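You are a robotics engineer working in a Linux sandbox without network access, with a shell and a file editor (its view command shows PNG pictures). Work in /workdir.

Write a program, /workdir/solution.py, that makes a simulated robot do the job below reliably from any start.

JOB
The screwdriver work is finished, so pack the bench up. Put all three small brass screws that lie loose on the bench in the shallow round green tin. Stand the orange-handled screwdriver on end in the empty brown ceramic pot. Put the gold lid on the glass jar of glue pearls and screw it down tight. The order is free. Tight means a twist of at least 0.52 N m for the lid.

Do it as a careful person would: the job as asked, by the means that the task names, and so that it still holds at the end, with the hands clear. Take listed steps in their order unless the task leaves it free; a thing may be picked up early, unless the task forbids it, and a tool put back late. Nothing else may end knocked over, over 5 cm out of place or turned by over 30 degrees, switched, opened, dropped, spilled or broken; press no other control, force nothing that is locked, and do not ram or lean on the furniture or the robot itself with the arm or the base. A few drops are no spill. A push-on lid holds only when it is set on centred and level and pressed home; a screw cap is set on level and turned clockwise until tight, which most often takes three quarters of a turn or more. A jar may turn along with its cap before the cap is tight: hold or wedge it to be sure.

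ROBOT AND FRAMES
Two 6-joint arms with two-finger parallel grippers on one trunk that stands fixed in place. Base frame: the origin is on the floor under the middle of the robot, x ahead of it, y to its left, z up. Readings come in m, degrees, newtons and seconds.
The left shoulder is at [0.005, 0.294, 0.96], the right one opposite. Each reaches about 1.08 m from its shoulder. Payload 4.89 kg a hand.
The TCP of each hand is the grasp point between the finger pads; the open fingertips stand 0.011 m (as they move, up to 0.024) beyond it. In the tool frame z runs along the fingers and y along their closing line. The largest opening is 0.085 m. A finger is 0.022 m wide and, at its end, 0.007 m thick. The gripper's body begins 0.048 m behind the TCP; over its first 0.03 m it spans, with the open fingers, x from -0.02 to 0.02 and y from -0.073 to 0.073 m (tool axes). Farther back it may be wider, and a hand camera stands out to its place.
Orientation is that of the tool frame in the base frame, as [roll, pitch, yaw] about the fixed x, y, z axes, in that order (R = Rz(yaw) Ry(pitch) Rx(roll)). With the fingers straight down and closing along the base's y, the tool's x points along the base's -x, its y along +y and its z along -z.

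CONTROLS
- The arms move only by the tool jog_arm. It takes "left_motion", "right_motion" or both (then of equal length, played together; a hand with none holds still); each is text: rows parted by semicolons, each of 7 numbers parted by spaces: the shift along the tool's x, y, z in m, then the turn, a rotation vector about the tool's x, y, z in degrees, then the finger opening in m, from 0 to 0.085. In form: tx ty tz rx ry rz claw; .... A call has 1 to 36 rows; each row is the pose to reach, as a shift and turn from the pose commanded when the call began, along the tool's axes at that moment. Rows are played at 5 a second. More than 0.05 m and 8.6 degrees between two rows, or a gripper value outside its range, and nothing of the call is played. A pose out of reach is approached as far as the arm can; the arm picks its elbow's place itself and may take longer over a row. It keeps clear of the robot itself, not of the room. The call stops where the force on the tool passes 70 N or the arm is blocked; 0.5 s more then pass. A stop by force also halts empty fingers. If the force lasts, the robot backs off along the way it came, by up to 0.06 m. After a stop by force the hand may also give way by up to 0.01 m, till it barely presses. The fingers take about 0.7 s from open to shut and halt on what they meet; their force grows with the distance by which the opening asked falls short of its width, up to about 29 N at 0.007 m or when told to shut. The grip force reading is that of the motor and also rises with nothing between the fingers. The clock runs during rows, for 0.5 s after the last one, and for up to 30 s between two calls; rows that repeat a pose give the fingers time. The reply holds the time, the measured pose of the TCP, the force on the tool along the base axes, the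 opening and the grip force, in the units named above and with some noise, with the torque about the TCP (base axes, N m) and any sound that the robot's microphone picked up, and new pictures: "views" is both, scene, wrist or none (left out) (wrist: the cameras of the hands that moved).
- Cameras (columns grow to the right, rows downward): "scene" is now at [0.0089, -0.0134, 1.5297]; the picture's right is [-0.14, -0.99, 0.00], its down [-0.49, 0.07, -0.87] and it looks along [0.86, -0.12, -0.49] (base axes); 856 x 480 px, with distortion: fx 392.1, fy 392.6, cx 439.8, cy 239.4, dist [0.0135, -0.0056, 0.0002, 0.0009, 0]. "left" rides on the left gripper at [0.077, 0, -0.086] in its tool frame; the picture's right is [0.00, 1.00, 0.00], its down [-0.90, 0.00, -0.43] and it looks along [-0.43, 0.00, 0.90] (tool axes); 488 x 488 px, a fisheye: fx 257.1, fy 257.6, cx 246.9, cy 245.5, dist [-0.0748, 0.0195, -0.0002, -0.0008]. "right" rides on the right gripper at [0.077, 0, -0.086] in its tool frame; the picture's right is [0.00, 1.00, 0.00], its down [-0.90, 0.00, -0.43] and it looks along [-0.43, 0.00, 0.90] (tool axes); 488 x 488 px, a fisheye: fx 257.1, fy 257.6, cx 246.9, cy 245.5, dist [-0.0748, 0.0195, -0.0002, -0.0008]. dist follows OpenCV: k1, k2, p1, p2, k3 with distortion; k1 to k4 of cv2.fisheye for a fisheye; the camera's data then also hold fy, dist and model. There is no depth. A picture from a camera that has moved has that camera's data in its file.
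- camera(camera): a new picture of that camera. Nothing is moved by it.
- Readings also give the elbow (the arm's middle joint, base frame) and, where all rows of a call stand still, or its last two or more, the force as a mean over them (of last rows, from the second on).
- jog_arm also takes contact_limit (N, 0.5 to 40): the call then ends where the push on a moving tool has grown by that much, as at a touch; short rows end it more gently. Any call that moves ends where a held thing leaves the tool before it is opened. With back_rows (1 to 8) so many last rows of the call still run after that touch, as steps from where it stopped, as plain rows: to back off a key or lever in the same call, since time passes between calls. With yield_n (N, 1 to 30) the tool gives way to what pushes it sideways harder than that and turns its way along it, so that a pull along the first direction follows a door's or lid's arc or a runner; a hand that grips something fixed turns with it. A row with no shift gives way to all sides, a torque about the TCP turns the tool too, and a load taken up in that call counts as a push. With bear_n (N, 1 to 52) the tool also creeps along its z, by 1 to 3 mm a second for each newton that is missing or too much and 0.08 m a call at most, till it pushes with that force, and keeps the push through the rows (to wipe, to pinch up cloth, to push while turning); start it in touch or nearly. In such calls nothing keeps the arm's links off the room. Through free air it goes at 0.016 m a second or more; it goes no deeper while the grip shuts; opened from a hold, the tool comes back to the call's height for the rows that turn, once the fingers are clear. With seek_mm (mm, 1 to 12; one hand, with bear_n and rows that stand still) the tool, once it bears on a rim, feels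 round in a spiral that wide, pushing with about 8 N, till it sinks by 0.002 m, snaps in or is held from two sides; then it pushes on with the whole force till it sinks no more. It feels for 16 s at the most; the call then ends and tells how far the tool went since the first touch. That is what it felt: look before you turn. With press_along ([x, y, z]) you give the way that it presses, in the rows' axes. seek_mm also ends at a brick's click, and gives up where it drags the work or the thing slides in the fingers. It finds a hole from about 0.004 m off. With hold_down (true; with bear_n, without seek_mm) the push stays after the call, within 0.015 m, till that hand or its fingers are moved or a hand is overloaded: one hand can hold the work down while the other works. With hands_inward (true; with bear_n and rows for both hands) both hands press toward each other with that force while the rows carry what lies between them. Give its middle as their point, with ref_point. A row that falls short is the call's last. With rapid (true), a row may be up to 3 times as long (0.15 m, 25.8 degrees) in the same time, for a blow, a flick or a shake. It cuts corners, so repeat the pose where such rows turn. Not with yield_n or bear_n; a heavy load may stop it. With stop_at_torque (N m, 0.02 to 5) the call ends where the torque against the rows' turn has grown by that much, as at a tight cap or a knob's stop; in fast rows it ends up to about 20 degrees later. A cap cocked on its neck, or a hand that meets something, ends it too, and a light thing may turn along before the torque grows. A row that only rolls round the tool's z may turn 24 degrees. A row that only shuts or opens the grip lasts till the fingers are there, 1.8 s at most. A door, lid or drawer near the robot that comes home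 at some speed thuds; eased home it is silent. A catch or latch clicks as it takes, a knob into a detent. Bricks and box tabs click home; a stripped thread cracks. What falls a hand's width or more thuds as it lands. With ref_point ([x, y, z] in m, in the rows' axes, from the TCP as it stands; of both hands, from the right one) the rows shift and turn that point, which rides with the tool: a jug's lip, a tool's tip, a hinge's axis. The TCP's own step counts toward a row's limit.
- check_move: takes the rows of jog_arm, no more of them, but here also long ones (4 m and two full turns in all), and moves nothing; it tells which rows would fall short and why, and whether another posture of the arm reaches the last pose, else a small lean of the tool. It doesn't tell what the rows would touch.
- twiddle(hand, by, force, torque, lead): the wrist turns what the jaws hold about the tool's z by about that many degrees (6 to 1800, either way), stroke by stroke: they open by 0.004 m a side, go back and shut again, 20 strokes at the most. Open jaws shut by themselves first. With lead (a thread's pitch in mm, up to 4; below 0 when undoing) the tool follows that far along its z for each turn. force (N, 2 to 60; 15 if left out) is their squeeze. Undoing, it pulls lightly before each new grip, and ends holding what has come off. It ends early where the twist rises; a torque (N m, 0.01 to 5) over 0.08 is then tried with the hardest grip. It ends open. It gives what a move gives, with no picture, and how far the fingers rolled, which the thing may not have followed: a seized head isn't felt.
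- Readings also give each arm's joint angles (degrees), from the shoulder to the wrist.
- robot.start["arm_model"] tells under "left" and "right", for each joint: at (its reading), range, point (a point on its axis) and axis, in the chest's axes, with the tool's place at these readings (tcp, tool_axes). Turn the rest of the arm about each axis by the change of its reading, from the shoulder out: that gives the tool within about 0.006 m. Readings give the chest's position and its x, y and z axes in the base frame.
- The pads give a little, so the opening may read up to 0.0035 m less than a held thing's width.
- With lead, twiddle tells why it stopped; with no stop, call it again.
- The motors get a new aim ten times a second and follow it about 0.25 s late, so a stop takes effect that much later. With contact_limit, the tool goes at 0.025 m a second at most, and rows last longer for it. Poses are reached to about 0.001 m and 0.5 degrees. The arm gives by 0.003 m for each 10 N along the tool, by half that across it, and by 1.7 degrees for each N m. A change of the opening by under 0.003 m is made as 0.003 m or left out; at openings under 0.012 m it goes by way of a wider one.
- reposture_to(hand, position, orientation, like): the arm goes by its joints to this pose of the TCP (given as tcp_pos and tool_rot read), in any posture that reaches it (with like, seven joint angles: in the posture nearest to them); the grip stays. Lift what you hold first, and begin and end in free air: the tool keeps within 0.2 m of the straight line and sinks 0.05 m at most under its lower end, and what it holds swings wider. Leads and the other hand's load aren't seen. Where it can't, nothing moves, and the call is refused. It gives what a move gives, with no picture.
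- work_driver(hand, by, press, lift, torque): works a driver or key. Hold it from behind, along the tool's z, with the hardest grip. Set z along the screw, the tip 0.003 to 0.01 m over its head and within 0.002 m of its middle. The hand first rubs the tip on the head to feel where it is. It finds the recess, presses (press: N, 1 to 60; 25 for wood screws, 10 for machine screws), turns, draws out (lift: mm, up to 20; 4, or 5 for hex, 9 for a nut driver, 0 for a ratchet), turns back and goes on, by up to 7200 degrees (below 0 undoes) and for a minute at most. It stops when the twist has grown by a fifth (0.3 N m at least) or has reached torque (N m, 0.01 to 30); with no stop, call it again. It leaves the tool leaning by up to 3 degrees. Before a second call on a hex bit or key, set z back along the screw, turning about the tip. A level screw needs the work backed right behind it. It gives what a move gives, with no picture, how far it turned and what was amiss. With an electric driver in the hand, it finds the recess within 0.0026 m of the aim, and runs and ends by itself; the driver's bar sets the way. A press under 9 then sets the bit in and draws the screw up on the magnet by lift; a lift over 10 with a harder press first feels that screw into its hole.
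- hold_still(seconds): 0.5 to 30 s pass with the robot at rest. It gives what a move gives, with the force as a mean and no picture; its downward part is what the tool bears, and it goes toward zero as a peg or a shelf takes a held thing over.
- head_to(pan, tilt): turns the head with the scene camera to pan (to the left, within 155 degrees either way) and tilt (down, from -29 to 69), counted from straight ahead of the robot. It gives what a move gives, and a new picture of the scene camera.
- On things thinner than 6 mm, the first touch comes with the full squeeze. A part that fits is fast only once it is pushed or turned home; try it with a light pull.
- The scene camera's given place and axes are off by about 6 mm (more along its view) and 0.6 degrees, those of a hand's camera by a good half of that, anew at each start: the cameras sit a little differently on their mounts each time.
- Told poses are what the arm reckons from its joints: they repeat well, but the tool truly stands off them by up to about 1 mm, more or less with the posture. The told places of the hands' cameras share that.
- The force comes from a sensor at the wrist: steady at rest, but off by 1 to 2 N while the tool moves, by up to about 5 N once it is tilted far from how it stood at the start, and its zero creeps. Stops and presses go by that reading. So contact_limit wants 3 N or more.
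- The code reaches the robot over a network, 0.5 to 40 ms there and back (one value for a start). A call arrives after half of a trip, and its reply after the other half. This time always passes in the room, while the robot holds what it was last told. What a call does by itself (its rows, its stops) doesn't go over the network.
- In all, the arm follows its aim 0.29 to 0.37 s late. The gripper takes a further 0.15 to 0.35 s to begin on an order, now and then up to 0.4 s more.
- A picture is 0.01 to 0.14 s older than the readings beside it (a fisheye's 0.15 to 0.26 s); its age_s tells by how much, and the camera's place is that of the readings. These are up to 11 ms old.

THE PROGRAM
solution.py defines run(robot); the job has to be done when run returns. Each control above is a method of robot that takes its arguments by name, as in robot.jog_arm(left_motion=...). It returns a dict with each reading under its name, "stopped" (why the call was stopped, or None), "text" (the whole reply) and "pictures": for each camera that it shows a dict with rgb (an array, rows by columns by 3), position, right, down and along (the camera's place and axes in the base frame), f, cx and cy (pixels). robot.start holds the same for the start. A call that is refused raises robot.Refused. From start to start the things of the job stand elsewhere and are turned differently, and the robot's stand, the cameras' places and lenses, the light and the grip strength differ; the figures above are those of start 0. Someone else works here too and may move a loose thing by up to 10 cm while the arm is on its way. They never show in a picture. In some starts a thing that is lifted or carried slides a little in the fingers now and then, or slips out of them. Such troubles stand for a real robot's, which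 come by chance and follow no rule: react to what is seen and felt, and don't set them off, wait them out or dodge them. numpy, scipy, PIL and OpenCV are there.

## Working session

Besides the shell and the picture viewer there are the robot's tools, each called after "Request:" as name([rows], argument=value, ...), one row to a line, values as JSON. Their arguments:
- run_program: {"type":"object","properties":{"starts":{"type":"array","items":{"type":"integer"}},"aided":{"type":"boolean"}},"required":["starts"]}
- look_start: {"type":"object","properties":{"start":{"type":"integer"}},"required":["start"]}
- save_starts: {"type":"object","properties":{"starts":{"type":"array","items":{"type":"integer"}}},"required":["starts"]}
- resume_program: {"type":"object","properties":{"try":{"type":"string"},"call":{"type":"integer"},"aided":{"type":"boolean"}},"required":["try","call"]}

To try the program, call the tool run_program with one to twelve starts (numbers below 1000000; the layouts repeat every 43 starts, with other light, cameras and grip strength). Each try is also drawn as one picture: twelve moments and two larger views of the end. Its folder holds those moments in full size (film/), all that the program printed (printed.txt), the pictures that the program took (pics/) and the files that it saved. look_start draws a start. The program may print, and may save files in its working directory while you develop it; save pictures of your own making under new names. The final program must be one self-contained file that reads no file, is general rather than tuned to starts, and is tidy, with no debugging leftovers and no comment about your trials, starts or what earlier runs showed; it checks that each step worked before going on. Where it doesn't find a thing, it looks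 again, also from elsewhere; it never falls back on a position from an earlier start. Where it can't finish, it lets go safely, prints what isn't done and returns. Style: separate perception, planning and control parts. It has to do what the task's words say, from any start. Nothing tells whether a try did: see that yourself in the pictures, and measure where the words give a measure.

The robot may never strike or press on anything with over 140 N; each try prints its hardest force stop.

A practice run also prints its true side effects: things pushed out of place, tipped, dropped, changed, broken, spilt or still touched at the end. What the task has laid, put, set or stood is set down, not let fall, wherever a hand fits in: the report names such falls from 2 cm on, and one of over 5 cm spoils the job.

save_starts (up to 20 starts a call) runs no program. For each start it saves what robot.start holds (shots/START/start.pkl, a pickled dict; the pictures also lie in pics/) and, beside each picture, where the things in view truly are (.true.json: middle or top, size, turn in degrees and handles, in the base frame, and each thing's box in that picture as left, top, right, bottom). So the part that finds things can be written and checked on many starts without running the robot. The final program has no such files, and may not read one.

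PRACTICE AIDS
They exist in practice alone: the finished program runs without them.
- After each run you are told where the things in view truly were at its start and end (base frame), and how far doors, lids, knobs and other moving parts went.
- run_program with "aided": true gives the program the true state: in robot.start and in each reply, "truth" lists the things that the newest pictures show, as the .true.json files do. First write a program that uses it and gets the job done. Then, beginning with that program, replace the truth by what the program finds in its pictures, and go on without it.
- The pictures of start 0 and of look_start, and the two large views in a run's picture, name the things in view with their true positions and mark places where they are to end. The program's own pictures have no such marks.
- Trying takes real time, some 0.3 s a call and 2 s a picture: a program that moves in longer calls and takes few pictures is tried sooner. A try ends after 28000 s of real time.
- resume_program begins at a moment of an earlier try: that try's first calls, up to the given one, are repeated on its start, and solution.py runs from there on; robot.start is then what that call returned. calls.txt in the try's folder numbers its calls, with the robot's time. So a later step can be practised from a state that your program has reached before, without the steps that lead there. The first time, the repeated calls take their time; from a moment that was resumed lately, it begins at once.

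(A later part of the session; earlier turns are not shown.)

```bash
cd /workdir && cat src/22_kinds.py
```

```text
def green_cue(tones, cell):
    return ramp(-tones[..., 1], 0.16, 0.3)


def gold_cue(tones, cell):
    yellow = ramp(tones[..., 2], 0.04, 0.22) * ramp(-tones[..., 1], -0.14, -0.06)
    return np.maximum(yellow, tones[..., 3])


def hollow_cue(tones, cell):
    """Brown and in deep shade, with the shade's edge brought out."""
    light = tones[..., 0]
    shade = (ramp(-light, 0.3, 0.9) + ramp(blur(light, 0.003 / cell) - light, -0.12, 0.12)) / 2
    return shade * ramp(-np.abs(blur(tones[..., 1], 0.002 / cell)), -0.2, -0.1)


def orange_cue(tones, cell):
    return ramp(tones[..., 1], 0.1, 0.22)


def rubber_cue(tones, cell):
    return ramp(-tones[..., 2], 0.06, 0.14) * ramp(-tones[..., 0], 0.1, 0.35)


def speck_cue(tones, cell):
    """Whatever stands out from the surface around it in shade or hue."""
    coarse = cv2.resize(tones, None, fx=cell / 0.005, fy=cell / 0.005, interpolation=cv2.INTER_AREA)
    around = cv2.resize(cv2.medianBlur(coarse, 5), tones.shape[1::-1])
    light, _, yellow, _ = np.moveaxis(tones - around, -1, 0)
    return ramp(np.hypot(light / 0.4, yellow / 0.17), 0.25, 1.0)


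def brass_cue(tones, cell):
    """Specks that glint, or have a yellow close by that is purer than that of wood or stains."""
    window = np.ones((2 * round(0.0016 / cell) + 1,) * 2, np.uint8)
    light, red, yellow, glare = np.moveaxis(blur(tones, 0.0015 / cell), -1, 0)
    glint = glare + 0.25 * np.maximum(light - blur(light, 0.003 / cell) - 0.02, 0.0)
    golden = ramp(cv2.dilate(yellow - 1.8 * np.abs(red), window) + cv2.dilate(glint, window), -0.025, 0.03)
    return cv2.morphologyEx(speck_cue(tones, cell), cv2.MORPH_CLOSE, window) * golden


def clutter_cue(tones, cell):
    """Whatever is not plain bench top."""
    light, red, yellow, _ = np.moveaxis(tones, -1, 0)
    foreign = np.maximum(ramp(np.hypot(red, yellow), 0.08, 0.16), ramp(-light, 0.6, 1.0))
    return np.maximum(speck_cue(tones, cell), foreign)


def merge(views, grid, z, cues):
    """Each cue on the level plane at height z, averaged over the views."""
    points = grid.points(z)
    totals, weights = np.zeros((len(cues), *grid.shape), np.float32), np.full(grid.shape, 0.01, np.float32)
    for view in views:
        tones, seen = view.sample(points)
        weight = view.trust(points) * shrink(seen, 2)
        totals += [weight * cue(tones, grid.cell) for cue in cues]
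        weights += weight
    return dict(zip(cues, totals / weights))


@dataclass(frozen=True)
class Round:
    """A kind of upright round thing: its size, and the rings of a cue that mark it at some height.

    Each band is (inner radius, outer radius, weight). A full fit scores about 1.
    """
    name: str
    radius: float
    height: float
    hollow: bool
    marked_at: float
    cue: object
    bands: tuple
    least_fit: float

    def distance(self, local):
        aside = np.hypot(local[..., 0], local[..., 1]) - self.radius
        aside, above = np.abs(aside + 0.002) - 0.002 if self.hollow else aside, local[..., 2] - self.height
        return np.hypot(np.maximum(aside, 0), np.maximum(above, 0)) + np.minimum(np.maximum(aside, above), 0)

    def balls(self):
        ring = direction(np.arange(0.0, 360.0, 30.0)) * (self.radius - 0.007)
        heights = np.linspace(0.007, self.height - 0.007, math.ceil(self.height / 0.03))
        return np.array([[x, y, z, 0.007] for x, y, _ in ring for z in heights])

    def outline(self):
        ring = direction(np.arange(0.0, 360.0, 20.0)) * self.radius
        return np.vstack([ring, ring + self.height * UP])

    def _fits(self, views, grid, level):
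        half = math.ceil(max(outer for _, outer, _ in self.bands) / grid.cell) + 1
        radius = np.hypot(*np.mgrid[-half:half + 1, -half:half + 1]) * grid.cell
        rings = [ramp(np.minimum(radius - inner, outer - radius), -grid.cell / 2, grid.cell / 2)
                 for inner, outer, _ in self.bands]
        kernel = sum(ring / ring.sum() * weight for ring, (*_, weight) in zip(rings, self.bands))
        points = grid.points(level + self.marked_at)
        total, weights = np.zeros(grid.shape), np.full(grid.shape, 0.01)
        for view in views:
            tones, seen = view.sample(points)
            in_sight = cv2.filter2D(seen.astype(np.float32), -1, np.abs(kernel) / np.abs(kernel).sum())
            weight = view.trust(points) * ramp(in_sight, 0.5, 0.9) ** 2
            fit = cv2.filter2D(self.cue(tones, grid.cell) * seen, -1, kernel) / np.maximum(in_sight, 0.7)
            total, weights = total + weight * fit, weights + weight
        return total / weights

    def sightings(self, views, area, level, allowed):
        """Yields the best place for such a thing among the allowed cells, and the fit there."""
        rough = area.place(peak(self._fits(views, area, level) * allowed)[0], level)
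        close = Grid.around(rough, self.radius + 0.025, 0.0005)
        nearby = np.linalg.norm(close.points(level) - rough, axis=-1) < 0.008
        index, fit = peak(self._fits(views, close, level) * nearby)
        yield level_pose(close.place(index, level), 0.0), fit


@dataclass(frozen=True)
class Patch:
    """A strip on both sides of a long thing's axis, from `start` to `end` as seen from its middle."""
    cue: object
    start: float
    end: float
    outer: float
    inner: float = 0.0

    def mean(self, marks, grid, middles, heading):
        """The cue's mean over the strip, for each of the places given for the thing's middle."""
        along = np.linspace(self.start, self.end, 11)[1::2, None, None] * direction(heading)
        across = np.linspace(self.inner, self.outer, 5)[1::2, None] * direction(heading + 90.0)
        offsets = (along + np.vstack([-across, across])).reshape(-1, 3)
        where = grid.index(middles[:, None] + offsets)[..., ::-1].astype(np.float32)
        return cv2.remap(marks[self.cue], where, None, cv2.INTER_LINEAR).mean(axis=1)


@dataclass(frozen=True)
class Long:
    """A kind of long thing that lies flat: patches that must show their cue, and some that must not.

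    `spine` lists (place along the axis, radius); `blank` pairs each patch with its weight.
    """
    name: str
    length: float
    axis_height: float
    spine: tuple
    marked: tuple
    blank: tuple
    least_fit: float

    @property
    def height(self):
        return 2 * self.axis_height

    def balls(self):
        return np.array([[along, 0.0, self.axis_height, radius] for along, radius in self.spine])

    def distance(self, local):
        return np.min([np.linalg.norm(local - ball[:3], axis=-1) - ball[3] for ball in self.balls()], axis=0)

    def _fits(self, marks, grid, middles, headings):
        fits = []
        for heading in headings:
            marked = [patch.mean(marks, grid, middles, heading) for patch in self.marked]
            spoilt = sum(weight * patch.mean(marks, grid, middles, heading) for patch, weight in self.blank)
            fits.append((np.mean(marked, axis=0) + np.min(marked, axis=0)) / 2 - spoilt)
        return np.array(fits)

    def sightings(self, views, area, level, allowed):
        """Yields places for such a thing among the allowed cells, the best first, and their fits."""
        patches = self.marked + tuple(patch for patch, _ in self.blank)
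        marks = merge(views, area, level + self.axis_height, list({patch.cue for patch in patches}))
        marks = {cue: mark * allowed for cue, mark in marks.items()}
        promise = marks[next(patch.cue for patch in self.marked if patch.start < 0 < patch.end)].ravel()
        strongest = np.argsort(promise)[-30000:]
        middles = area.points(level).reshape(-1, 3)[strongest[promise[strongest] > 0.25]]
        if not len(middles):
            return
        step = math.degrees(0.005 / self.length)
        headings = np.arange(0.0, 360.0, step)
        fits = self._fits(marks, area, middles, headings)
        while len(middles):
            row, column = np.unravel_index(np.argmax(fits), fits.shape)
            places = Grid.around(middles[column], 0.003, 0.0005).points(level).reshape(-1, 3)
            turns = headings[row] + np.linspace(-step, step, 13)
            fine = self._fits(marks, area, places, turns)
            row, column = np.unravel_index(np.argmax(fine), fine.shape)
            frame = level_pose(places[column], turns[row])
            yield frame, float(fine[row, column])
            local = transform(np.linalg.inv(frame), area.points(level + self.axis_height))
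            taken = (np.abs(local[..., 0]) < self.length / 2 + 0.002) & (np.abs(local[..., 1]) < 0.005)
            marks = {cue: mark * ~taken for cue, mark in marks.items()}
            along, across, _ = transform(np.linalg.inv(frame), middles).T
            others = np.hypot(along / 0.8, across / 0.3) > self.length
            middles, fits = middles[others], fits[:, others]


TIN = Round("tin", 0.044, 0.02, True, 0.02, green_cue,
            ((0.0, 0.038, 0.3), (0.038, 0.044, 0.7), (0.044, 0.05, -0.7), (0.05, 0.06, -0.3)), 0.45)
POT = Round("pot", 0.03, 0.085, True, 0.085, hollow_cue,
            ((0.0, 0.023, 0.4), (0.023, 0.026, 0.9), (0.026, 0.029, -1.3)), 0.5)
JAR = Round("jar", 0.034, 0.108, False, 0.092, gold_cue,
            ((0.021, 0.0255, -0.7), (0.0258, 0.0288, 1.4), (0.029, 0.034, -0.7)), 0.33)
LID = Round("lid", 0.029, 0.015, False, 0.013, gold_cue,
            ((0.0, 0.025, 0.4), (0.025, 0.0285, 0.6), (0.0285, 0.032, -0.6), (0.032, 0.04, -0.4)), 0.38)
SHUT_JAR = replace(LID, name="jar", radius=0.034, height=0.115, marked_at=0.111)
FULL_POT = replace(POT, radius=0.04, height=0.21, hollow=False)
DRIVER = Long("screwdriver", 0.204, 0.0155,
              ((-0.087, 0.015), (-0.07, 0.017), (-0.053, 0.017), (-0.036, 0.015), (-0.022, 0.0135),
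               (-0.01, 0.0135), *((along, 0.005) for along in np.linspace(0.01, 0.098, 9))),
              (Patch(orange_cue, -0.102, -0.086, 0.013), Patch(rubber_cue, -0.085, -0.024, 0.013),
               Patch(orange_cue, -0.023, 0.001, 0.0125), Patch(speck_cue, 0.005, 0.1, 0.0025)),
              ((Patch(orange_cue, -0.084, -0.026, 0.02), 0.3), (Patch(orange_cue, 0.003, 0.012, 0.016), 0.3),
               (Patch(speck_cue, 0.02, 0.1, 0.012, 0.007), 0.4)), 0.33)
SCREW = Long("screw", 0.029, 0.004, ((-0.011, 0.0035), (-0.004, 0.0035), (0.003, 0.004), (0.01, 0.006)),
             (Patch(brass_cue, -0.013, -0.006, 0.0018), Patch(brass_cue, -0.006, 0.001, 0.0022),
              Patch(brass_cue, 0.001, 0.008, 0.0024), Patch(brass_cue, 0.008, 0.013, 0.0045)),
             ((Patch(clutter_cue, -0.016, 0.004, 0.009, 0.0055), 0.45),
              (Patch(clutter_cue, 0.004, 0.016, 0.011, 0.0075), 0.45),
              (Patch(clutter_cue, -0.024, -0.017, 0.004), 0.35), (Patch(clutter_cue, 0.017, 0.024, 0.004), 0.35),
              (Patch(clutter_cue, -0.025, 0.025, 0.022, 0.011), 0.6)), 0.2)
```

```bash
cd /workdir && cat src/24_bench.py
```

```text
@dataclass(eq=False)
class Thing:
    """One thing of the job. Its frame lies under its middle, x along its axis (toward a tip or head)."""
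    kind: object
    frame: np.ndarray
    fit: float = 1.0

    @property
    def place(self):
        return self.frame[:3, 3]

    @property
    def heading(self):
        return heading_of(self.frame[:3, 0])

    @property
    def doubtful(self):
        """Stains and glints can pass for a screw with a poor fit."""
        return self.kind is SCREW and self.fit < 0.5

    def distance(self, points):
        return self.kind.distance(transform(np.linalg.inv(self.frame), points))


def sweep_heights(views, grid, level, tallest=0.1, step=0.003):
    """For each cell, the height at which the views' edges fall together; 0 where none do."""
    heights, points, plans = np.arange(0.0, tallest, step), grid.points(level), []
    for view in views:
        tones, seen = view.sample(points)
        detail = blur(tones[..., 0], 0.001 / grid.cell) - blur(tones[..., 0], 0.004 / grid.cell)
        detail /= np.sqrt(blur(detail ** 2, 0.005 / grid.cell) + 0.04 ** 2)
        weight = np.sqrt(view.trust(points)) * shrink(seen, 3)
        plans.append(np.dstack([detail * weight, weight]).astype(np.float32))
    agreement = []
    for height in heights:
        layers = []
        for view, plan in zip(views, plans):
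            eye = view.pose[:3, 3]
            scale = 1 - height / (eye[2] - level)
            toward_eye = np.column_stack([scale * np.eye(2), grid.index(eye)[::-1] * (1 - scale)])
            layers.append(cv2.warpAffine(plan, toward_eye, grid.shape[::-1]))
        pairs = blur(np.sum(layers, axis=0) ** 2 - np.sum(np.square(layers), axis=0), 0.006 / grid.cell)
        agreement.append(pairs[..., 0] / (pairs[..., 1] + 0.02))
    return np.where(np.max(agreement, axis=0) > 0.22, heights[np.argmax(agreement, axis=0)], 0.0)


def smooth_relief(heights, raised, cell):
    """Drops crumbs, fills gaps, and gives each raised cell the median height of those around it."""
    raised = ndimage.binary_opening(raised, np.ones((3, 3)))
    window, median = round(0.04 / cell), np.zeros(heights.shape)
    count = ndimage.uniform_filter(raised.astype(float), window)
    for height in np.unique(heights[raised]):
        as_high = ndimage.uniform_filter((raised & (heights >= height)).astype(float), window)
        median[as_high > 0.5 * count + 1e-6] = height
    filled = ndimage.binary_fill_holes(ndimage.binary_closing(raised, np.ones((window // 3,) * 2)))
    pieces, _ = ndimage.label(filled)
    return median * filled * (np.bincount(pieces.ravel())[pieces] * cell ** 2 > 0.0006)


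class Bench:
    """What is known of the bench: its top, the fixed clutter on it and the things of the job."""

    AREA = Grid.between((0.52, -0.72), (1.14, 0.56), 0.002)

    def __init__(self):
        self.level, self.edge = ROUGH_BENCH_HEIGHT, self.AREA.corner[0]
        self.relief = np.zeros(self.AREA.shape)
        self.things = []

    def all_of(self, kind):
        return [thing for thing in self.things if thing.kind.name == kind.name]

    def clearance(self, points, but=()):
        """Distance from the points to the nearest thing of the job."""
        distances = [thing.distance(points) for thing in self.things if thing not in but and not thing.doubtful]
        return np.min(distances + [np.ones(points.shape[:-1])], axis=0)

    def covered(self, points, margin):
        """Which points of the top lie under or within `margin` of a thing other than a screw."""
        covered = np.zeros(points.shape[:-1], bool)
        for thing in self.things:
            if isinstance(thing.kind, Round):
                covered |= np.linalg.norm((points - thing.place)[..., :2], axis=-1) < thing.kind.radius + margin
            elif thing.kind is DRIVER:
                covered |= thing.distance(points + DRIVER.axis_height * UP) < margin
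        return covered

    def relief_at(self, points):
        return ndimage.map_coordinates(self.relief, np.moveaxis(self.AREA.index(points), -1, 0), order=0)

    def pitfalls(self, points, but):
        """How bad it would be to drop something at the points: off the edge, into a vessel, among clutter."""
        harm = 3.0 * ramp(self.edge - points[..., 0], -0.05, 0.0) + 0.3 * (self.relief_at(points) > 0)
        for thing in self.things:
            if isinstance(thing.kind, Round) and thing.kind is not TIN and thing not in but:
                aside = np.linalg.norm((points - thing.place)[..., :2], axis=-1) - thing.kind.radius
                harm += 3.0 * ramp(-aside, -0.04, -0.01)
        return harm

    def calibrate(self, views):
        self.level = calibrate(views, self.AREA.with_cell(0.001), self.level)

    def map_clutter(self, views):
        points, cell = self.AREA.points(self.level), self.AREA.cell
        clutter = merge(views, self.AREA, self.level, [clutter_cue])[clutter_cue]
        in_view = np.any([view.sample(points)[1] for view in views], axis=0)
        self.edge = points[np.argmax(np.median(np.where(in_view, clutter, 1.0), axis=1) < 0.3), 0, 0]
        heights = sweep_heights(views, self.AREA, self.level)
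        raised = (heights > 0.005) & (blur(clutter, 0.006 / cell) > 0.22) & (points[..., 0] > self.edge + 0.03)
        self.relief = smooth_relief(heights, raised & ~self.covered(points, 0.015), cell)

    def sight(self, views, kind, near=None, within=0.0):
        """The things of this kind that the views show, anywhere or within a distance of a point."""
        if near is None:
            area = self.AREA.with_cell(0.001) if kind is SCREW else self.AREA
        else:
            area = Grid.around(near, within + (DRIVER.length / 2 if kind is DRIVER else 0.06), 0.001)
        points = area.points(self.level)
        allowed = np.ones(area.shape, bool)
        if kind is SCREW:
            allowed = (points[..., 0] > self.edge + 0.002) & ~self.covered(points, 0.004)
            outlines = [thing.place + thing.kind.outline() for thing in self.things if isinstance(thing.kind, Round)]
            views = [view.without(outlines) for view in views]
        found = []
        for frame, fit in itertools.islice(kind.sightings(views, area, self.level, allowed), 10 if kind is SCREW else 1):
            on_top = kind is not SCREW or self.relief_at(frame[None, :3, 3])[0] < 0.015
            if fit > kind.least_fit and on_top and (near is None or apart(frame[:3, 3], near) < within):
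                found.append(Thing(kind, frame, fit))
        return sorted(found, key=lambda thing: -thing.fit)

    def find_things(self, views, lifted):
        """Models the bench anew. `lifted` tells what has been taken up, and so may be in its place by now."""
        self.things = []
        tin, pot, jar, lid, driver = (self.sight(views, kind) for kind in (TIN, POT, JAR, LID, DRIVER))
        shut = self.sight(views, SHUT_JAR) if lifted[LID.name] else []
        if shut and (not lid or shut[0].fit > lid[0].fit):
            jar, lid = shut, []
        if pot and lifted[DRIVER.name] and collar_shows(pot[0], views):
            pot[0].kind, driver = FULL_POT, []
        self.things = tin + pot + jar + lid + driver
        self.map_clutter(views)
        self.things += self.sight(views, SCREW)[:5]

    def tallest_near(self, points, distance):
        """The height of the tallest thing that stands within this distance of the points, or may by now."""
        return max((thing.kind.height for thing in self.things if min(
            apart(thing.place, point) for point in points) < distance + MOVED_BY_AT_MOST), default=0.0)

    def review(self, view):
        """Makes sure that the view shows none of the tall things in a new place."""
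        for thing in self.all_of(POT) + self.all_of(JAR):
            for found in self.sight([view], thing.kind, thing.place, MOVED_BY_AT_MOST):
                if found.fit > 0.45 and apart(found.place, thing.place) > 0.025:
                    thing.frame = found.frame
                    raise Trouble(f"the {thing.kind.name} has been moved")

    def relocate(self, thing, view):
        """Corrects a thing's place from a close view."""
        found = self.sight([view], thing.kind, thing.place, 0.03 if thing.kind is SCREW else 0.018)
        if not found or found[0].fit < 0.33:
            raise OutOfSight(f"the {thing.kind.name} does not show where it was expected")
        thing.frame, thing.fit = found[0].frame, found[0].fit


def screws_in(tin, view):
    """How many screws lie in the tin, and points that cover them."""
    grid = Grid.around(tin.place, TIN.radius, 0.0005)
    points = grid.points(tin.place[2] + TIN_FLOOR + SCREW.axis_height)
    tones, seen = view.sample(points)
    eye = view.pose[:3, 3]
    at_rim = points + (eye - points) * (tin.place[2] + TIN.height - points[..., 2:]) / (eye[2] - points[..., 2:])
    inside = np.maximum(*(np.linalg.norm((p - tin.place)[..., :2], axis=-1) for p in (points, at_rim))) < 0.04
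    brass = seen & inside & (blur(green_cue(tones, grid.cell), 1.5) < 0.5)
    pieces, _ = ndimage.label(ndimage.binary_closing(brass, np.ones((5, 5))))
    shares = np.bincount(pieces.ravel()) * grid.cell ** 2 / SCREW_AREA
    shares[0] = 0.0
    return sum(max(1, round(share)) for share in shares if share > 0.3), points[shares[pieces] > 0.3][::5]


def orange_area(point, radius, view):
    """How much orange the view shows around a point, and what share of that spot is in sight."""
    toward = unit(view.pose[:3, 3] - point)
    across = unit(np.cross(toward, [0.01, 0.0, 1.0]))
    a, b = np.mgrid[-radius:radius:0.001, -radius:radius:0.001][..., None]
    tones, seen = view.sample(point + a * across + b * np.cross(toward, across))
    return np.sum(orange_cue(tones, 0.001) * seen) * 0.001 ** 2, seen.mean()


def collar_shows(pot, views):
    """Whether the screwdriver's orange collar shows in the pot's mouth."""
    mouth = pot.place + (POT.height + 0.013) * UP
    areas, in_sight = np.transpose([orange_area(mouth, 0.03, view) for view in views])
    distances = np.array([np.linalg.norm(view.pose[:3, 3] - mouth) for view in views])
    return np.average(areas, weights=(in_sight / distances) ** 4 + 1e-9) > 0.00015


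def butt_shows(frame, view):
    """Whether the orange butt of a screwdriver with this frame shows in the view."""
    return orange_area(transform(frame, [[-0.093, 0.0, DRIVER.axis_height]])[0], 0.014, view)[0] > 0.00012
```

```bash
cd /workdir && cat src/30_arm.py src/38_grasps.py
```

```text
# ======================================================================================
# Planning
# ======================================================================================

TURNING_JOINTS = [0, 1, 3, 4, 5, 6]
PARKED = np.array([-48.0, -12.0, 84.0, 72.0, 90.0, -48.0])
SIDEWAYS = np.array([-20.0, -20.0, 100.0, -20.0, -90.0, 0.0])
FOREARM = slice(8, 12)
TRUNK_FRONT = 0.12
HOVER = 0.06
HOLD_HOVER = 0.09
TRAVEL_HEIGHT = 0.17
COLLAR = -0.007
LID_GRIP = 0.0215
LID_SEAT = 0.0995
JAR_GRIP = 0.085
JAR_HOLD = 0.05
REGRIP_OPENING = 0.07


class Arm:
    """Closed-form kinematics of one six-joint arm, for batches of postures or poses."""

    def __init__(self, start, side):
        model, chest = start["arm_model"][side], np.array(start["chest position"])
        point = np.array(model["point"])[TURNING_JOINTS] + chest
        axis = np.array(model["axis"])[TURNING_JOINTS]
        reach = np.array(model["tcp"]) + chest - point[4]
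        self.mirror = 1 if side == "left" else -1
        self.base = point[0]
        self.upper = np.linalg.norm(np.cross(point[2] - point[1], axis[1]))
        self.fore = np.linalg.norm(np.cross(point[3] - point[2], axis[1]))
        self.upper_offset = (point[1] - point[0]) @ axis[1]
        self.wrist_offset = (point[4] - point[0]) @ axis[1]
        self.wrist, self.tool = abs(reach @ axis[4]), abs(reach @ axis[5])
        self.limits = np.array(model["range"])[TURNING_JOINTS]

    def _chain(self, joints):
        angle = np.radians(joints)[..., None]
        out = direction(-self.mirror * joints[..., 0])
        across = np.cross(UP, out)

        def pitched(pitch):
            return out * np.sin(pitch) + UP * np.cos(pitch)

        shoulder, bend, pitch, swing, spin = (angle[..., i, :] for i in range(1, 6))
        elbow = self.base + self.upper * pitched(shoulder)
        first = elbow + self.fore * pitched(shoulder + bend)
        second = first + self.wrist_offset * across
        link = pitched(shoulder + bend - pitch + np.pi / 2)
        third = second + self.wrist * link
        z = -pitched(shoulder + bend - pitch) * np.sin(swing) - self.mirror * across * np.cos(swing)
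        x = -link * np.cos(spin) + self.mirror * np.cross(z, link) * np.sin(spin)
        return across, elbow, first, second, third, x, z

    def poses(self, joints):
        *_, third, x, z = self._chain(joints)
        poses = np.zeros(joints.shape[:-1] + (4, 4))
        poses[..., :3, :] = np.stack([x, np.cross(z, x), z, third + self.tool * z], axis=-1)
        poses[..., 3, 3] = 1.0
        return poses

    def link_balls(self, joints):
        """Centres (..., n, 3) and radii (n,) of balls that cover the links."""
        across, elbow, first, second, third, _, _ = self._chain(joints)
        shoulder, knee = self.base + self.upper_offset * across, elbow + self.upper_offset * across
        centres = [shoulder + (knee - shoulder) * t for t in (0.4, 0.6, 0.8, 1.0)]
        centres += [elbow + (first - elbow) * t for t in np.linspace(0, 1, 8)]
        centres += [(first + second) / 2, second, (second + third) / 2, third]
        radii = [0.06] * 3 + [0.08, 0.08] + [0.05] * 6 + [0.062, 0.048, 0.064, 0.048, 0.064]
        return np.stack(centres, axis=-2), np.array(radii)

    def own_room(self, joints, opening):
        """The least gap between the hand and its own forearm, or between the wrist and the trunk."""
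        links, radii = self.link_balls(joints)
        hand = hand_balls(opening)
        offsets = transform(self.poses(joints), hand[:, :3])[..., None, :] - links[..., None, FOREARM, :]
        to_forearm = np.linalg.norm(offsets, axis=-1) - hand[:, 3:] - radii[FOREARM]
        return np.minimum(to_forearm.min(axis=(-1, -2)) - 0.004, links[..., -1, 0] - radii[-1] - TRUNK_FRONT)

    def solve(self, poses, wrist=1):
        """Elbow-up joint angles for the poses, NaN where out of reach; `wrist` -1 flips the wrist."""
        x, z = poses[..., :3, 0], poses[..., :3, 2]
        centre = poses[..., :3, 3] - self.tool * z - self.base

        def dot(a, b):
            return np.sum(a * b, axis=-1)

        with np.errstate(invalid="ignore"):
            heading = np.arctan2(centre[..., 1], centre[..., 0]) - np.arcsin(
                self.wrist_offset / np.hypot(centre[..., 0], centre[..., 1]))
            out = direction(np.degrees(heading))
            swing = wrist * np.arccos(np.clip(-self.mirror * dot(z, np.cross(UP, out)), -1, 1))
            dip = np.arctan2(-wrist * dot(z, out), -wrist * z[..., 2])
            link = out * np.cos(dip)[..., None] - UP * np.sin(dip)[..., None]
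            end = centre - self.wrist * link
            ahead, above = dot(end, out), end[..., 2]
            bend = np.arccos((ahead ** 2 + above ** 2 - self.upper ** 2 - self.fore ** 2)
                             / (2 * self.upper * self.fore))
            shoulder = np.arctan2(ahead, above) - np.arctan2(
                self.fore * np.sin(bend), self.upper + self.fore * np.cos(bend))
            spin = np.arctan2(self.mirror * dot(x, np.cross(z, link)), -dot(x, link))
            joints = np.degrees(np.stack([-self.mirror * heading, shoulder, bend,
                                          shoulder + bend - dip, swing, spin], axis=-1))
            middle = self.limits.mean(axis=1)
            return middle + wrap(joints - middle)

    def slack(self, joints):
        """Degrees left to the nearest joint limit or singular posture; negative if unusable."""
        to_limit = np.minimum(joints - self.limits[:, 0], self.limits[:, 1] - joints).min(axis=-1)
        to_singular = np.minimum(joints[..., 2] - 8.0, np.abs(joints[..., 4]) - 10.0)
        return np.nan_to_num(np.minimum(to_limit, to_singular) - 4.0, nan=-90.0)



@dataclass(frozen=True)
class Load:
    """A thing in a hand: its frame as seen from the tool, its width there, and where it was taken up."""
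    thing: Thing
    local: np.ndarray
    width: float
    taken_at: np.ndarray

    @property
    def release_opening(self):
        return min(OPEN, 1.1 * self.width + 0.01)

    def balls(self):
        balls = self.thing.kind.balls()
        return np.column_stack([transform(self.local, balls[:, :3]), balls[:, 3]])


@dataclass(frozen=True)
class Grasp:
    """A way to take a thing, or a stack of them: pose, opening to come with, width once shut, and cost."""
    pose: np.ndarray
    opening: np.ndarray
    width: np.ndarray
    cost: np.ndarray

    def __getitem__(self, which):
        return Grasp(self.pose[which], self.opening[which], self.width[which], self.cost[which])

    def load(self, thing):
        return Load(thing, np.linalg.inv(self.pose) @ thing.frame, self.width, self.pose)


def resting_poses(points, axes, openings, pinch_depth, gap):
    """Poses that pinch over the points, with the lowest corner of a finger `gap` above them."""
    tips = np.array([fingertip(opening) for opening in openings])
    slope_x, slope_y, slope_z = np.moveaxis(axes[:, 2], -1, 0)
    pinch = np.column_stack([-0.009 * np.clip(slope_x / 0.35, -1, 1), np.zeros(len(tips)), tips - pinch_depth])
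    poses = pose_holding(points, axes, pinch)
    lowest = slope_z * tips - 0.011 * np.abs(slope_x) - (openings / 2 + 0.007) * np.abs(slope_y)
    poses[:, 2, 3] = points[..., 2] + gap - lowest
    return poses


def screw_grasps(screw):
    """With the fingertips down on the bench: best upright and from the sides, just under the head.

    Fingers that close askew swing the screw round; they do that best at its middle.
    """
    skew, along, half_turn, lean, roll, slack = combinations_of(
        (0, 10, -10, 20, -20, 32, -32, 43, -43, 52, -52, 62, -62, 75, -75, 90), (0.014, 0.009, 0.0, -0.005, -0.011),
        (0, 180), np.arange(-48.0, 33.0, 8.0), (0, 5, -5, 10, -10), (0.007, 0.0035))
    places, radii = np.transpose(SCREW.spine)
    aside = np.abs((places - along[:, None]) * np.sin(np.radians(skew))[:, None]) + radii
    openings = np.ceil((aside.max(axis=1) + slack) / 0.002) * 0.004
    points = screw.place + along[:, None] * screw.frame[:3, 0]
    poses = resting_poses(points, tool_axes(screw.heading + skew + half_turn, lean, roll), openings, 0.003, 0.0)
    off_best = np.abs(along - 0.009 * (np.abs(skew) < 45)) / 0.02
    costs = (np.interp(np.abs(skew), (0, 20, 43, 62, 90), (0.0, 0.4, 1.4, 2.0, 4.5)) + (lean / 32) ** 2
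             + np.abs(roll / 7) ** 3 + off_best * np.where(lean, 3.0, 1.0) + 0.7 * (slack < 0.005))
    return Grasp(poses, openings, np.full(len(poses), 0.008), costs)[(np.abs(skew) < 45) | (along == 0)]


def driver_grasps(driver):
    """At the collar, leaning toward the butt so that the hand still points down once it is upright."""
    lean, roll, opening = combinations_of(np.arange(15.0, 46.0, 5.0), np.arange(-20.0, 21.0, 10.0), (0.055, 0.043))
    about_axis = Rotation.from_rotvec(roll[:, None] * driver.frame[:3, 0], degrees=True).as_matrix()
    axes = about_axis @ tool_axes(driver.heading, -lean)
    collar = driver.place + COLLAR * driver.frame[:3, 0]
    poses = pose_holding(collar + DRIVER.axis_height * UP, axes, [0.0, 0.0, 0.012])
    above_bench = resting_poses(collar, axes, np.minimum(opening, 0.03), 0.0, 0.002)[:, 2, 3]
    poses = backed(poses, np.maximum((above_bench - poses[:, 2, 3]) / -axes[:, 2, 2], 0.0)[:, None])
    costs = ((lean - 27) / 12) ** 2 + (roll / 12) ** 2 + 0.5 * (opening < 0.05)
    return Grasp(poses, opening, np.full(len(poses), 0.028), costs)


def round_grasps(thing, height):
    """Across a round thing from above, with the TCP at this height over its foot."""
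    heading, lean = combinations_of(np.arange(0.0, 360.0, 10.0), np.arange(-24.0, 25.0, 6.0))
    poses = make_pose(thing.place + height * UP, tool_axes(heading, lean))
    widths = np.full(len(poses), 2 * thing.kind.radius - 0.001)
    return Grasp(poses, np.minimum(widths + 0.023, OPEN), widths, (lean / 8) ** 2)


def grasps_for(thing):
    if thing.kind is SCREW:
        return screw_grasps(thing)
    if thing.kind is DRIVER:
        return driver_grasps(thing)
    return round_grasps(thing, LID_GRIP if thing.kind is LID else JAR_GRIP)


@dataclass(frozen=True)
class Goals:
    """Frames in which a thing may end and their costs, in or on a target or on the bare bench.

    It is lowered there from `rise` above, and counts as set down if it touches within `leeway`.
    """
    frames: np.ndarray
    costs: np.ndarray
    rise: float
    leeway: float
    target: Thing = None


def bench_goals(places, headings=(0.0,)):
    frames = np.array([level_pose(place, heading) for place in places for heading in headings])
    return Goals(frames, np.zeros(len(frames)), 0.015, 0.006)


def tin_goals(tin, taken):
    """Places on the tin's floor, along a radius, where the fingers keep off the points that are taken."""
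    bearing, half_turn, offset = combinations_of(np.arange(0.0, 360.0, 20.0), (0, 180), (0.015, 0.004))
    places = tin.place + TIN_FLOOR * UP + offset[:, None] * direction(bearing)
    frames = np.array([level_pose(place, heading) for place, heading in zip(places, bearing + half_turn)])
    local = transform(np.linalg.inv(frames), taken)
    gaps = np.max(np.abs(local[..., :2]) - (0.015, 0.024), axis=-1).min(axis=-1, initial=1.0)
    return Goals(frames, 2.0 * ramp(-gaps, -0.004, 0.008) + 0.5 * (offset < 0.01), 0.03, 0.0125, tin)


def jar_goals(jar):
    """The lid on the jar's neck."""
    frames = np.array([level_pose(jar.place + LID_SEAT * UP, heading) for heading in np.arange(0.0, 360.0, 10.0)])
    return Goals(frames, np.zeros(len(frames)), 0.022, 0.004, jar)


def pot_goals(pot):
    """The screwdriver upright, its butt on the pot's floor."""
    middle = pot.place + (POT_FLOOR + DRIVER.length / 2) * UP
    axes = np.array([turn(UP, heading) @ turn(LEFT, -90.0) for heading in np.arange(0.0, 360.0, 10.0)])
    frames = pose_holding(middle, axes, DRIVER.axis_height * UP)
    return Goals(frames, np.zeros(len(frames)), POT.height + 0.01, 0.02, pot)


@dataclass(frozen=True)
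class Capping:
    """One hand holds the jar in pose `hold`; the other turns the lid in strokes of `sweep` from `heading`."""
    holder: object
    hold: np.ndarray
    turner: object
    heading: float
    sweep: float
    cost: float
```

```bash
cd /workdir && cat src/40_planner.py
```

```text
class Planner:
    """Chooses poses and ways that the arms can reach and that keep clear of everything known."""

    VOXEL = 0.004

    def __init__(self, bench, hands):
        self.bench, self.hands = bench, hands
        self.relief, self.field = None, None
        self.shunned = []

    def _clutter_distance(self, points):
        if self.relief is not self.bench.relief:
            self.relief = self.bench.relief
            skip = round(self.VOXEL / Bench.AREA.cell)
            free = self.relief[::skip, ::skip, None] <= np.arange(0.0, 0.16, self.VOXEL)
            free[-1, 0, 0] = False
            self.field = (ndimage.distance_transform_edt(free) - 0.5) * self.VOXEL
        index = (points - [*Bench.AREA.corner, self.bench.level]) / self.VOXEL
        return ndimage.map_coordinates(self.field, np.moveaxis(index, -1, 0), order=1, mode="nearest")

    @staticmethod
    def body(hand, joints, opening, load=None):
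        """Balls that cover the arm, hand and load, and which of them may come down to the bench."""
        tips = np.vstack([finger_balls(opening)] + ([load.balls()] if load else []))
        tool = np.vstack([tips, hand_balls(opening)])
        links, link_radii = hand.arm.link_balls(joints)
        centres = np.concatenate([transform(hand.arm.poses(joints), tool[:, :3]), links], axis=-2)
        radii = np.concatenate([tool[:, 3], link_radii])
        return centres, radii, np.arange(len(radii)) < len(tips)

    def room(self, hand, joints, opening, load=None, but=(), other_body=None):
        """The least gap between the arm in each of these postures and anything but the things `but`.

        The other arm counts as it stands now, unless its body is given.
        """
        centres, radii, may_touch = self.body(hand, joints, opening, load)
        gaps = np.minimum.reduce([centres[..., 2] - self.bench.level + 0.016 * may_touch,
                                  self._clutter_distance(centres),
                                  self.bench.clearance(centres, (*but, load and load.thing))]) - radii
        if other_body is None:
            other = next(each for each in self.hands if each is not hand)
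            other_body = self.body(other, other.joints, other.width, other.load)
        low, high = centres.min(axis=(0, 1)) - 0.12, centres.max(axis=(0, 1)) + 0.12
        for centre, radius in zip(*other_body[:2]):
            if np.all((low < centre) & (centre < high)):
                gaps = np.minimum(gaps, np.linalg.norm(centres - centre, axis=-1) - radii - radius)
        return np.minimum(gaps.min(axis=-1), hand.arm.own_room(joints, opening))

    def strain(self, hand, stages, opening, wrist=1, margin=0.014, overlap=0.004, **surroundings):
        """The cost of passing through the stages, for each of many ways; infinite where it can't be done.

        The models are drawn large, so a little overlap (in all, or in each stage) is costly but allowed.
        """
        joints = hand.arm.solve(np.stack(stages, axis=1), wrist)
        slack = hand.arm.slack(joints).min(axis=1)
        usable = (slack > 0) & (np.abs(np.diff(joints, axis=1)).max(axis=(1, 2), initial=0) < 90)
        costs = np.full(len(slack), np.inf)
        if usable.any():
            room = self.room(hand, joints[usable].reshape(-1, 6), opening, **surroundings).reshape(-1, len(stages))
            least = room.min(axis=1)
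            tightness = (np.maximum(margin - least, 0) / 0.007) ** 2 + (np.minimum(least + 0.003, 0) / 0.002) ** 2
            costs[usable] = np.where(np.all(room + overlap > 0, axis=1), tightness, np.inf)
        return costs + (np.maximum(12 - slack, 0) / 12) ** 2

    @staticmethod
    def _travel(hand, poses):
        return np.nan_to_num(np.abs(hand.arm.solve(poses) - hand.joints).max(axis=-1)) / 250

    def shun(self, grasp, penalty):
        """Makes grasps like this one dearer from now on."""
        self.shunned.append((grasp.pose, penalty))

    def _grasp_costs(self, hand, thing, grasps):
        costs = grasps.cost + self._travel(hand, backed(grasps.pose, HOVER))
        by_feel = dict(margin=0.01, overlap=np.array([0.012, 0.012, 0.0])) if thing.kind is SCREW else {}
        for opening in np.unique(grasps.opening):
            poses = grasps.pose[grasps.opening == opening]
            stages = [poses, backed(poses, HOVER / 2), backed(poses, HOVER)]
            costs[grasps.opening == opening] += self.strain(hand, stages, opening, but=(thing,), **by_feel)
        for pose, penalty in self.shunned:
            costs += penalty * (np.linalg.norm((grasps.pose - pose) * [1, 1, 1, 10], axis=(1, 2)) < 0.35)
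        return costs

    def _release_costs(self, hand, load, goals):
        poses = goals.frames @ np.linalg.inv(load.local)
        in_tin = goals.target is not None and goals.target.kind is TIN
        near = dict(but=(load.thing,) if in_tin else (load.thing, goals.target), margin=0.006 if in_tin else 0.014)
        lowering = [shifted(poses, 0.004 * UP), shifted(poses, goals.rise * UP)]
        leaving = [backed(poses, HOVER / 3), backed(poses, HOVER)]
        return poses, goals.costs + np.maximum(self.strain(hand, lowering, load.release_opening, load=load, **near),
                                               self.strain(hand, leaving, load.release_opening, **near))

    def transfer(self, thing, goals):
        """The best hand and grasp for taking the thing to one of the goals, or None."""
        grasps, best, least = grasps_for(thing), None, np.inf
        batches = np.array_split(np.argsort(grasps.cost), math.ceil(len(grasps.cost) / 500))
        for batch, hand in itertools.product((grasps[numbers] for numbers in batches), self.hands):
            if batch.cost[0] >= least:
                break
            costs, workable = self._grasp_costs(hand, thing, batch), 0
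            for number in np.argsort(costs):
                if costs[number] >= least or workable >= 15:
                    break
                cost = costs[number] + self._release_costs(hand, batch[number].load(thing), goals)[1].min()
                workable += cost < np.inf
                if cost < least:
                    best, least = (hand, replace(batch[number], cost=cost)), cost
        return best

    def release(self, hand, goals):
        """The pose in which the hand best lets go of its load."""
        poses, costs = self._release_costs(hand, hand.load, goals)
        if not np.isfinite(costs).any():
            raise Trouble(f"there is no way to set the {hand.load.thing.kind.name} down there")
        return poses[np.argmin(costs + self._travel(hand, poses))]

    def peek(self, hand, hover):
        """A pose beside the hover from which the hand's camera sees past the load."""
        shifts = np.array([0.0, 0.02, 0.035, 0.05])
        poses = shifted(hover, -shifts[:, None] * at_height(hover[:3, 0], 0.0))
        return poses[np.argmin(self.strain(hand, [poses], hand.width, margin=0.008, load=hand.load) - 40 * shifts)]

    def vantage(self, hand, point, height, heading=None):
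        """The cost and pose of the best look down on a point from this height."""
        headings, lean, pull = combinations_of(
            np.arange(0.0, 360.0, 10.0), (0.0, -12.0, -24.0), np.arange(0.0, 0.26, 0.02))
        eyes = at_height(point, self.bench.level + height) - pull[:, None] * direction(
            heading_of(point - hand.arm.base))
        axes = tool_axes(headings, lean)
        poses = pose_holding(eyes, axes, CAMERA_PLACE)
        sight = np.einsum("nji,nj->ni", axes, at_height(point, self.bench.level) - eyes)
        toward_fingers = np.degrees(np.arctan2(-sight[:, 0], sight[:, 2]))
        detour = self._travel(hand, poses) if heading is None else np.abs(wrap(headings - heading)) / 25
        costs = self.strain(hand, [poses, shifted(poses, -0.02 * UP)], OPEN) + detour + pull / 0.04 - lean / 20
        costs += np.maximum(np.abs(toward_fingers - 3) - 15, 0) / 4
        return costs.min(), poses[np.argmin(costs)]

    def capping(self, jar, but=()):
        """The best way to hold the jar where it stands and turn its lid, or None."""
        headings = np.arange(0.0, 360.0, 10.0)
        caps = make_pose(jar.place + (LID_SEAT + LID_GRIP - 0.004) * UP, tool_axes(headings))
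        holds = backed(make_pose(jar.place + JAR_HOLD * UP, tool_axes(headings, -80.0)), 0.005)
        but, options = (jar, *but), []
        for holder, turner in itertools.permutations(self.hands):
            hold_costs = self.strain(holder, [holds, backed(holds, HOLD_HOVER / 2), backed(holds, HOLD_HOVER)], OPEN,
                                     wrist=-1, but=but, other_body=self.body(turner, PARKED, OPEN))
            for hold, hold_cost in zip(holds[np.isfinite(hold_costs)], hold_costs[np.isfinite(hold_costs)]):
                holding = self.body(holder, holder.arm.solve(hold, -1), 2 * JAR.radius)
                cap_costs = self.strain(turner, [caps, backed(caps, HOVER)], REGRIP_OPENING,
                                        but=but, other_body=holding)
                for steps, price in ((9, 0.0), (6, 0.7)):
                    worst = np.max([np.roll(cap_costs, step) for step in range(steps + 1)], axis=0)
                    options.append(Capping(holder, hold, turner, headings[np.argmin(worst)], 10.0 * steps,
                                           hold_cost + worst.min() + price))
        return min((option for option in options if option.cost < np.inf), key=lambda option: option.cost,
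                   default=None)

    def free_places(self, thing, margin):
        """Places in reach of both arms with a margin of bare bench around them, the nearest first."""
        grid = Grid.between((self.bench.edge + 0.07, -0.15), (max(0.8, self.bench.edge + 0.11), 0.3), 0.03)
        places = grid.points(self.bench.level).reshape(-1, 3)
        probes = places + 0.01 * UP
        clear = np.minimum(self.bench.clearance(probes, (thing,)), self._clutter_distance(probes)) > margin
        return sorted(places[clear], key=lambda place: apart(place, thing.place))

    def work_place(self, jar, but=()):
        """Where the jar should stand to be screwed shut: where it is if that will do, else nearby."""
        best, least = None, np.inf
        for place in [jar.place] + self.free_places(jar, JAR.radius + 0.025):
            distance = apart(place, jar.place)
            price = 1.5 + distance / 0.1 if distance else 0.0
            if price >= least:
                break
            capping = self.capping(Thing(jar.kind, level_pose(place, 0.0)), (jar, *but))
            if capping and price + capping.cost < least and (not distance or self.transfer(jar, bench_goals([place]))):
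                best, least = place, price + capping.cost
        if best is None:
            raise Trouble("there is no place where both hands can work on the jar")
        return best

    def route(self, hand, goal, but=()):
        """Poses from where the hand stands to the goal, by the best way that keeps clear."""
        start, wrist, opening = hand.pose, hand.wrist, max(hand.opening, hand.width)
        ends = np.array([hand.joints, hand.arm.solve(goal, wrist)])
        if not np.isfinite(ends).all():
            raise Trouble(f"a pose is out of the {hand.side} arm's reach")
        start_room, goal_room = self.room(hand, ends, opening, hand.load, but)
        best, least = None, np.inf
        for poses in self._ways(hand, start, goal, ends, but):
            joints = hand.arm.solve(poses, wrist)
            steady = np.abs(np.diff(np.vstack([ends[0], joints]), axis=0)).max() < 30
            if not steady or hand.arm.slack(joints).min() < min(0.0, *hand.arm.slack(ends)) - 1.0:
                continue
            from_start, from_goal = (np.linalg.norm(poses[:, :3, 3] - end[:3, 3], axis=1) for end in (start, goal))
            wanted = np.minimum(0.02, np.minimum(start_room + 0.12 * from_start, goal_room + 0.12 * from_goal))
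            room = self.room(hand, joints, opening, hand.load, but)
            shortfall = (wanted - room).max()
            if shortfall < 0.003:
                return poses
            if shortfall < least and room.min() > min(0.004, start_room - 0.002, goal_room - 0.002):
                best, least = poses, shortfall
        if best is None:
            raise Trouble(f"there is no clear way for the {hand.side} arm")
        return best

    def _travel_height(self, hand, here, there):
        """Empty hands go high, the glass jar stays low, and other loads just clear what may be in their way."""
        if apart(here, there) < 0.06 or hand.load and hand.load.thing.kind.name == JAR.name:
            return 0.0
        if hand.load:
            return self.bench.tallest_near(np.linspace(here, there, 15), 0.07) + 0.04
        return TRAVEL_HEIGHT

    def _ways(self, hand, start, goal, ends, but):
        """Yields ways to the goal, the best first: up and back, across in a bow, and down again.

        Loads keep off places where a slip would lose them.
        """
        (here, there), options = (start[:3, 3], goal[:3, 3]), []
        lowest, span = min(here[2], there[2]), apart(here, there)
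        wished = max(lowest, self.bench.level + self._travel_height(hand, here, there))
        floors = {wished, *(lowest + lift for lift in (0.0, 0.02, 0.045, 0.08, 0.12, 0.17, 0.24))}
        bows = (0.0, 0.05, -0.05, 0.1, -0.1, 0.16, -0.16) if span > 0.06 else (0.0,)
        share = np.linspace(0.0, 1.0, 31)[:, None]
        aside = np.sin(np.pi * share) * direction(heading_of(there - here) + 90.0)
        for floor, pull, bow in itertools.product(floors, (0.0, 0.05, 0.11, 0.2), bows):
            first, second = (at_height(end, max(end[2], floor)) - pull * (apart(end, hand.arm.base) > 0.6)
                             * direction(heading_of(end - hand.arm.base)) for end in (here, there))
            track = first + share * (second - first) + bow * aside
            risk = self.bench.pitfalls(track, (hand.load.thing, *but)).mean() * span if hand.load else 0.0
            options.append((abs(floor - wished) + 0.4 * pull + 0.2 * abs(bow) + risk, track))
        turning = hand.arm.poses(np.linspace(*ends, 13))
        sweep = 12 * max(pose_gap(a, b)[1] for a, b in zip(turning, turning[1:]))
        step, swing = (0.02, 5.0) if hand.load else (0.035, 7.0)
        for _, track in sorted(options, key=lambda option: option[0]):
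            length = 30 * np.linalg.norm(np.diff(track, axis=0), axis=1).max()
            shares = np.linspace(0.0, 1.0, 1 + max(1, math.ceil(length / step), math.ceil(sweep / swing)))
            places = np.column_stack([np.interp(shares, share[:, 0], values) for values in track.T])
            across = make_pose(places, hand.arm.poses(np.linspace(*ends, len(shares)))[:, :3, :3])
            across[0, :3, :3], across[-1, :3, :3] = start[:3, :3], goal[:3, :3]
            yield np.concatenate([straight(start, across[0], step), across[1:], straight(across[-1], goal, step)])
```

```bash
cd /workdir && cat src/50_control.py
```

```text
# ======================================================================================
# Control
# ======================================================================================

ROWS_PER_CALL = 36
SHUT = 0.0
EMPTY = 0.002
TOUCH = 4.0
THREAD_PITCH = 3.5
SNUG_TWIST = 0.2
TIGHT_TWIST = 0.72
ENOUGH_TWIST = 0.6


class Rig:
    """The robot and its latest readings."""

    def __init__(self, robot):
        self.robot = robot
        self.readings = dict(robot.start)

    def call(self, control, **arguments):
        try:
            reply = getattr(self.robot, control)(**arguments)
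        except self.robot.Refused as refusal:
            raise Trouble(f"{control} was refused: {refusal}") from refusal
        self.readings.update(reply)
        return reply


class Hand:
    """Moves one arm and its gripper, and reads its sensors."""

    def __init__(self, rig, side):
        self.rig, self.side = rig, side
        self.arm = Arm(rig.robot.start, side)
        self.lens = Lens(rig.robot.start["pictures"][side])
        self.opening, self.load = OPEN, None

    def _reading(self, name):
        return self.rig.readings[f"{self.side}_{name}"]

    @property
    def pose(self):
        axes = Rotation.from_euler("xyz", self._reading("tool_rot"), degrees=True).as_matrix()
        return make_pose(self._reading("tcp_pos"), axes)

    @property
    def joints(self):
        return np.array(self._reading("joint angles"))[TURNING_JOINTS]

    @property
    def wrist(self):
        return 1 if self.joints[4] > 0 else -1

    @property
    def width(self):
        return self._reading("width")

    @property
    def holding(self):
        """Whether something keeps the fingers from closing as far as they were told."""
        return self.width > self.opening + EMPTY

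    @property
    def twist(self):
        """The torque on the tool about the vertical."""
        return self._reading("torque")[2]

    def look(self):
        return View(self.rig.call("camera", camera=self.side)["pictures"][self.side], self.lens, self.width)

    def _jog(self, poses, **options):
        local = np.linalg.inv(self.pose) @ poses
        rows = np.column_stack([local[:, :3, 3],
                                Rotation.from_matrix(local[:, :3, :3]).as_rotvec(degrees=True),
                                np.full(len(poses), self.opening)])
        text = ";".join(" ".join(f"{value:.5f}" for value in row) for row in rows)
        stopped = self.rig.call("jog_arm", **{f"{self.side}_motion": text}, **options)["stopped"] or ""
        if self.load and ("left the tool" in stopped or not self.holding):
            name = self.load.thing.kind.name
            self.let_go(lower_first=self.holding)
            raise Trouble(f"the {name} slipped out of the fingers")
        if stopped and "asked" not in stopped:
            raise Trouble(f"the {self.side} arm was stopped: {stopped}")
        return bool(stopped)

    def follow(self, poses, **options):
        """Plays the poses and comes to rest; True if a touch or twist that was asked for ended it."""
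        poses = np.concatenate([poses, poses[-1:]])
        for part in np.array_split(poses, math.ceil(len(poses) / ROWS_PER_CALL)):
            if self._jog(part, **options):
                return True
        length, angle = pose_gap(self.pose, poses[-1])
        if length > 0.015 or angle > 5.0:
            raise Trouble(f"the {self.side} arm fell short by {length:.3f} m, {angle:.0f} degrees")
        return False

    def move(self, pose, step=0.015):
        self.follow(straight(self.pose, pose, step))

    def settle(self, pose):
        """Takes out what a long move has left over."""
        for _ in range(2):
            length, angle = pose_gap(self.pose, pose)
            if length > 0.0012 or angle > 0.8:
                self.move(pose)

    def feel(self, pose):
        """Goes straight toward the pose, slowly at the end; True if it touched something on the way."""
        poses = straight(self.pose, pose, 0.0015)
        early, late = poses[:-12], poses[-12:]
        return self.follow(np.concatenate([early[2::3], late]), contact_limit=TOUCH)

    def press(self, force):
        """Keeps pushing along the fingers until the hand is moved again."""
        self._jog(np.array([self.pose] * 8), bear_n=force, hold_down=True)

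    def sense(self):
        """The force and the torque on the tool, as means over a few readings at rest."""
        readings = []
        for _ in range(4):
            self.rig.call("hold_still", seconds=0.5)
            readings.append([self._reading("contact_force"), self._reading("torque")])
        return np.mean(readings, axis=0)

    def set_opening(self, opening):
        self.opening = opening
        self._jog(np.array([self.pose] * 3))

    def grip(self, width, name):
        """Shuts the fingers on something that should have this width."""
        self.set_opening(SHUT)
        if abs(self.width - width) > 0.005:
            raise Trouble(f"the fingers shut to {self.width:.4f} m, which is not the {name}")

    def pinch(self):
        """Shuts the fingers by steps, so that a screw swings round between them or is held gently by its ends."""
        for opening in (*np.arange(min(self.opening - 0.006, 0.031), 0.012, -0.006), SHUT):
            self.set_opening(opening)
            if self.holding and (opening == SHUT or self._reading("grip_force") > 8.0):
                return
        raise Trouble("the fingers shut without the screw")

    def let_go(self, lower_first=False):
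        """Opens just enough to free the load, if need be after lowering it to a touch, and draws back."""
        load, self.load = self.load, None
        if lower_first:
            self.feel(shifted(self.pose, -0.2 * UP))
        self.set_opening(load.release_opening)
        self.move(backed(self.pose, HOVER), 0.008)

    def reposture(self, joints):
        pose = self.arm.poses(joints)
        like = np.zeros(7)
        like[TURNING_JOINTS] = joints
        angles = Rotation.from_matrix(pose[:3, :3]).as_euler("xyz", degrees=True)
        self.rig.call("reposture_to", hand=self.side, position=pose[:3, 3].tolist(),
                      orientation=angles.tolist(), like=like.tolist())
        if np.abs(self.joints - joints).max() > 10.0:
            raise Trouble(f"the {self.side} arm did not take up its posture")

    def spin(self, sweep):
        """Turns clockwise under a light push; True if a rising twist ended it."""
        poses = np.array([rolled(self.pose, angle) for angle in np.arange(3.0, sweep + 1.0, 3.0)])
        return self._jog(poses, bear_n=5.0, stop_at_torque=SNUG_TWIST)

    def unscrew(self, most):
        """Undoes the cap in the fingers; True if it has come off and is held."""
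        reply = self.rig.call("twiddle", hand=self.side, by=-most, force=40, torque=1.2, lead=-THREAD_PITCH)
        return "come off" in (reply["stopped"] or "")

    def wrench(self, sweep, step=2.0):
        """Turns clockwise in small steps until it is tight or the twist grows no more; returns the twist."""
        zero, twists = self.twist, [0.0]
        while len(twists) * step <= sweep and twists[-1] < TIGHT_TWIST:
            self._jog(np.array([rolled(self.pose, step)] * 3))
            twists.append(self.twist - zero)
            if len(twists) > 6 and max(twists[-5:]) < max(twists[:-5]) + 0.02:
                break
        return max(twists)
```

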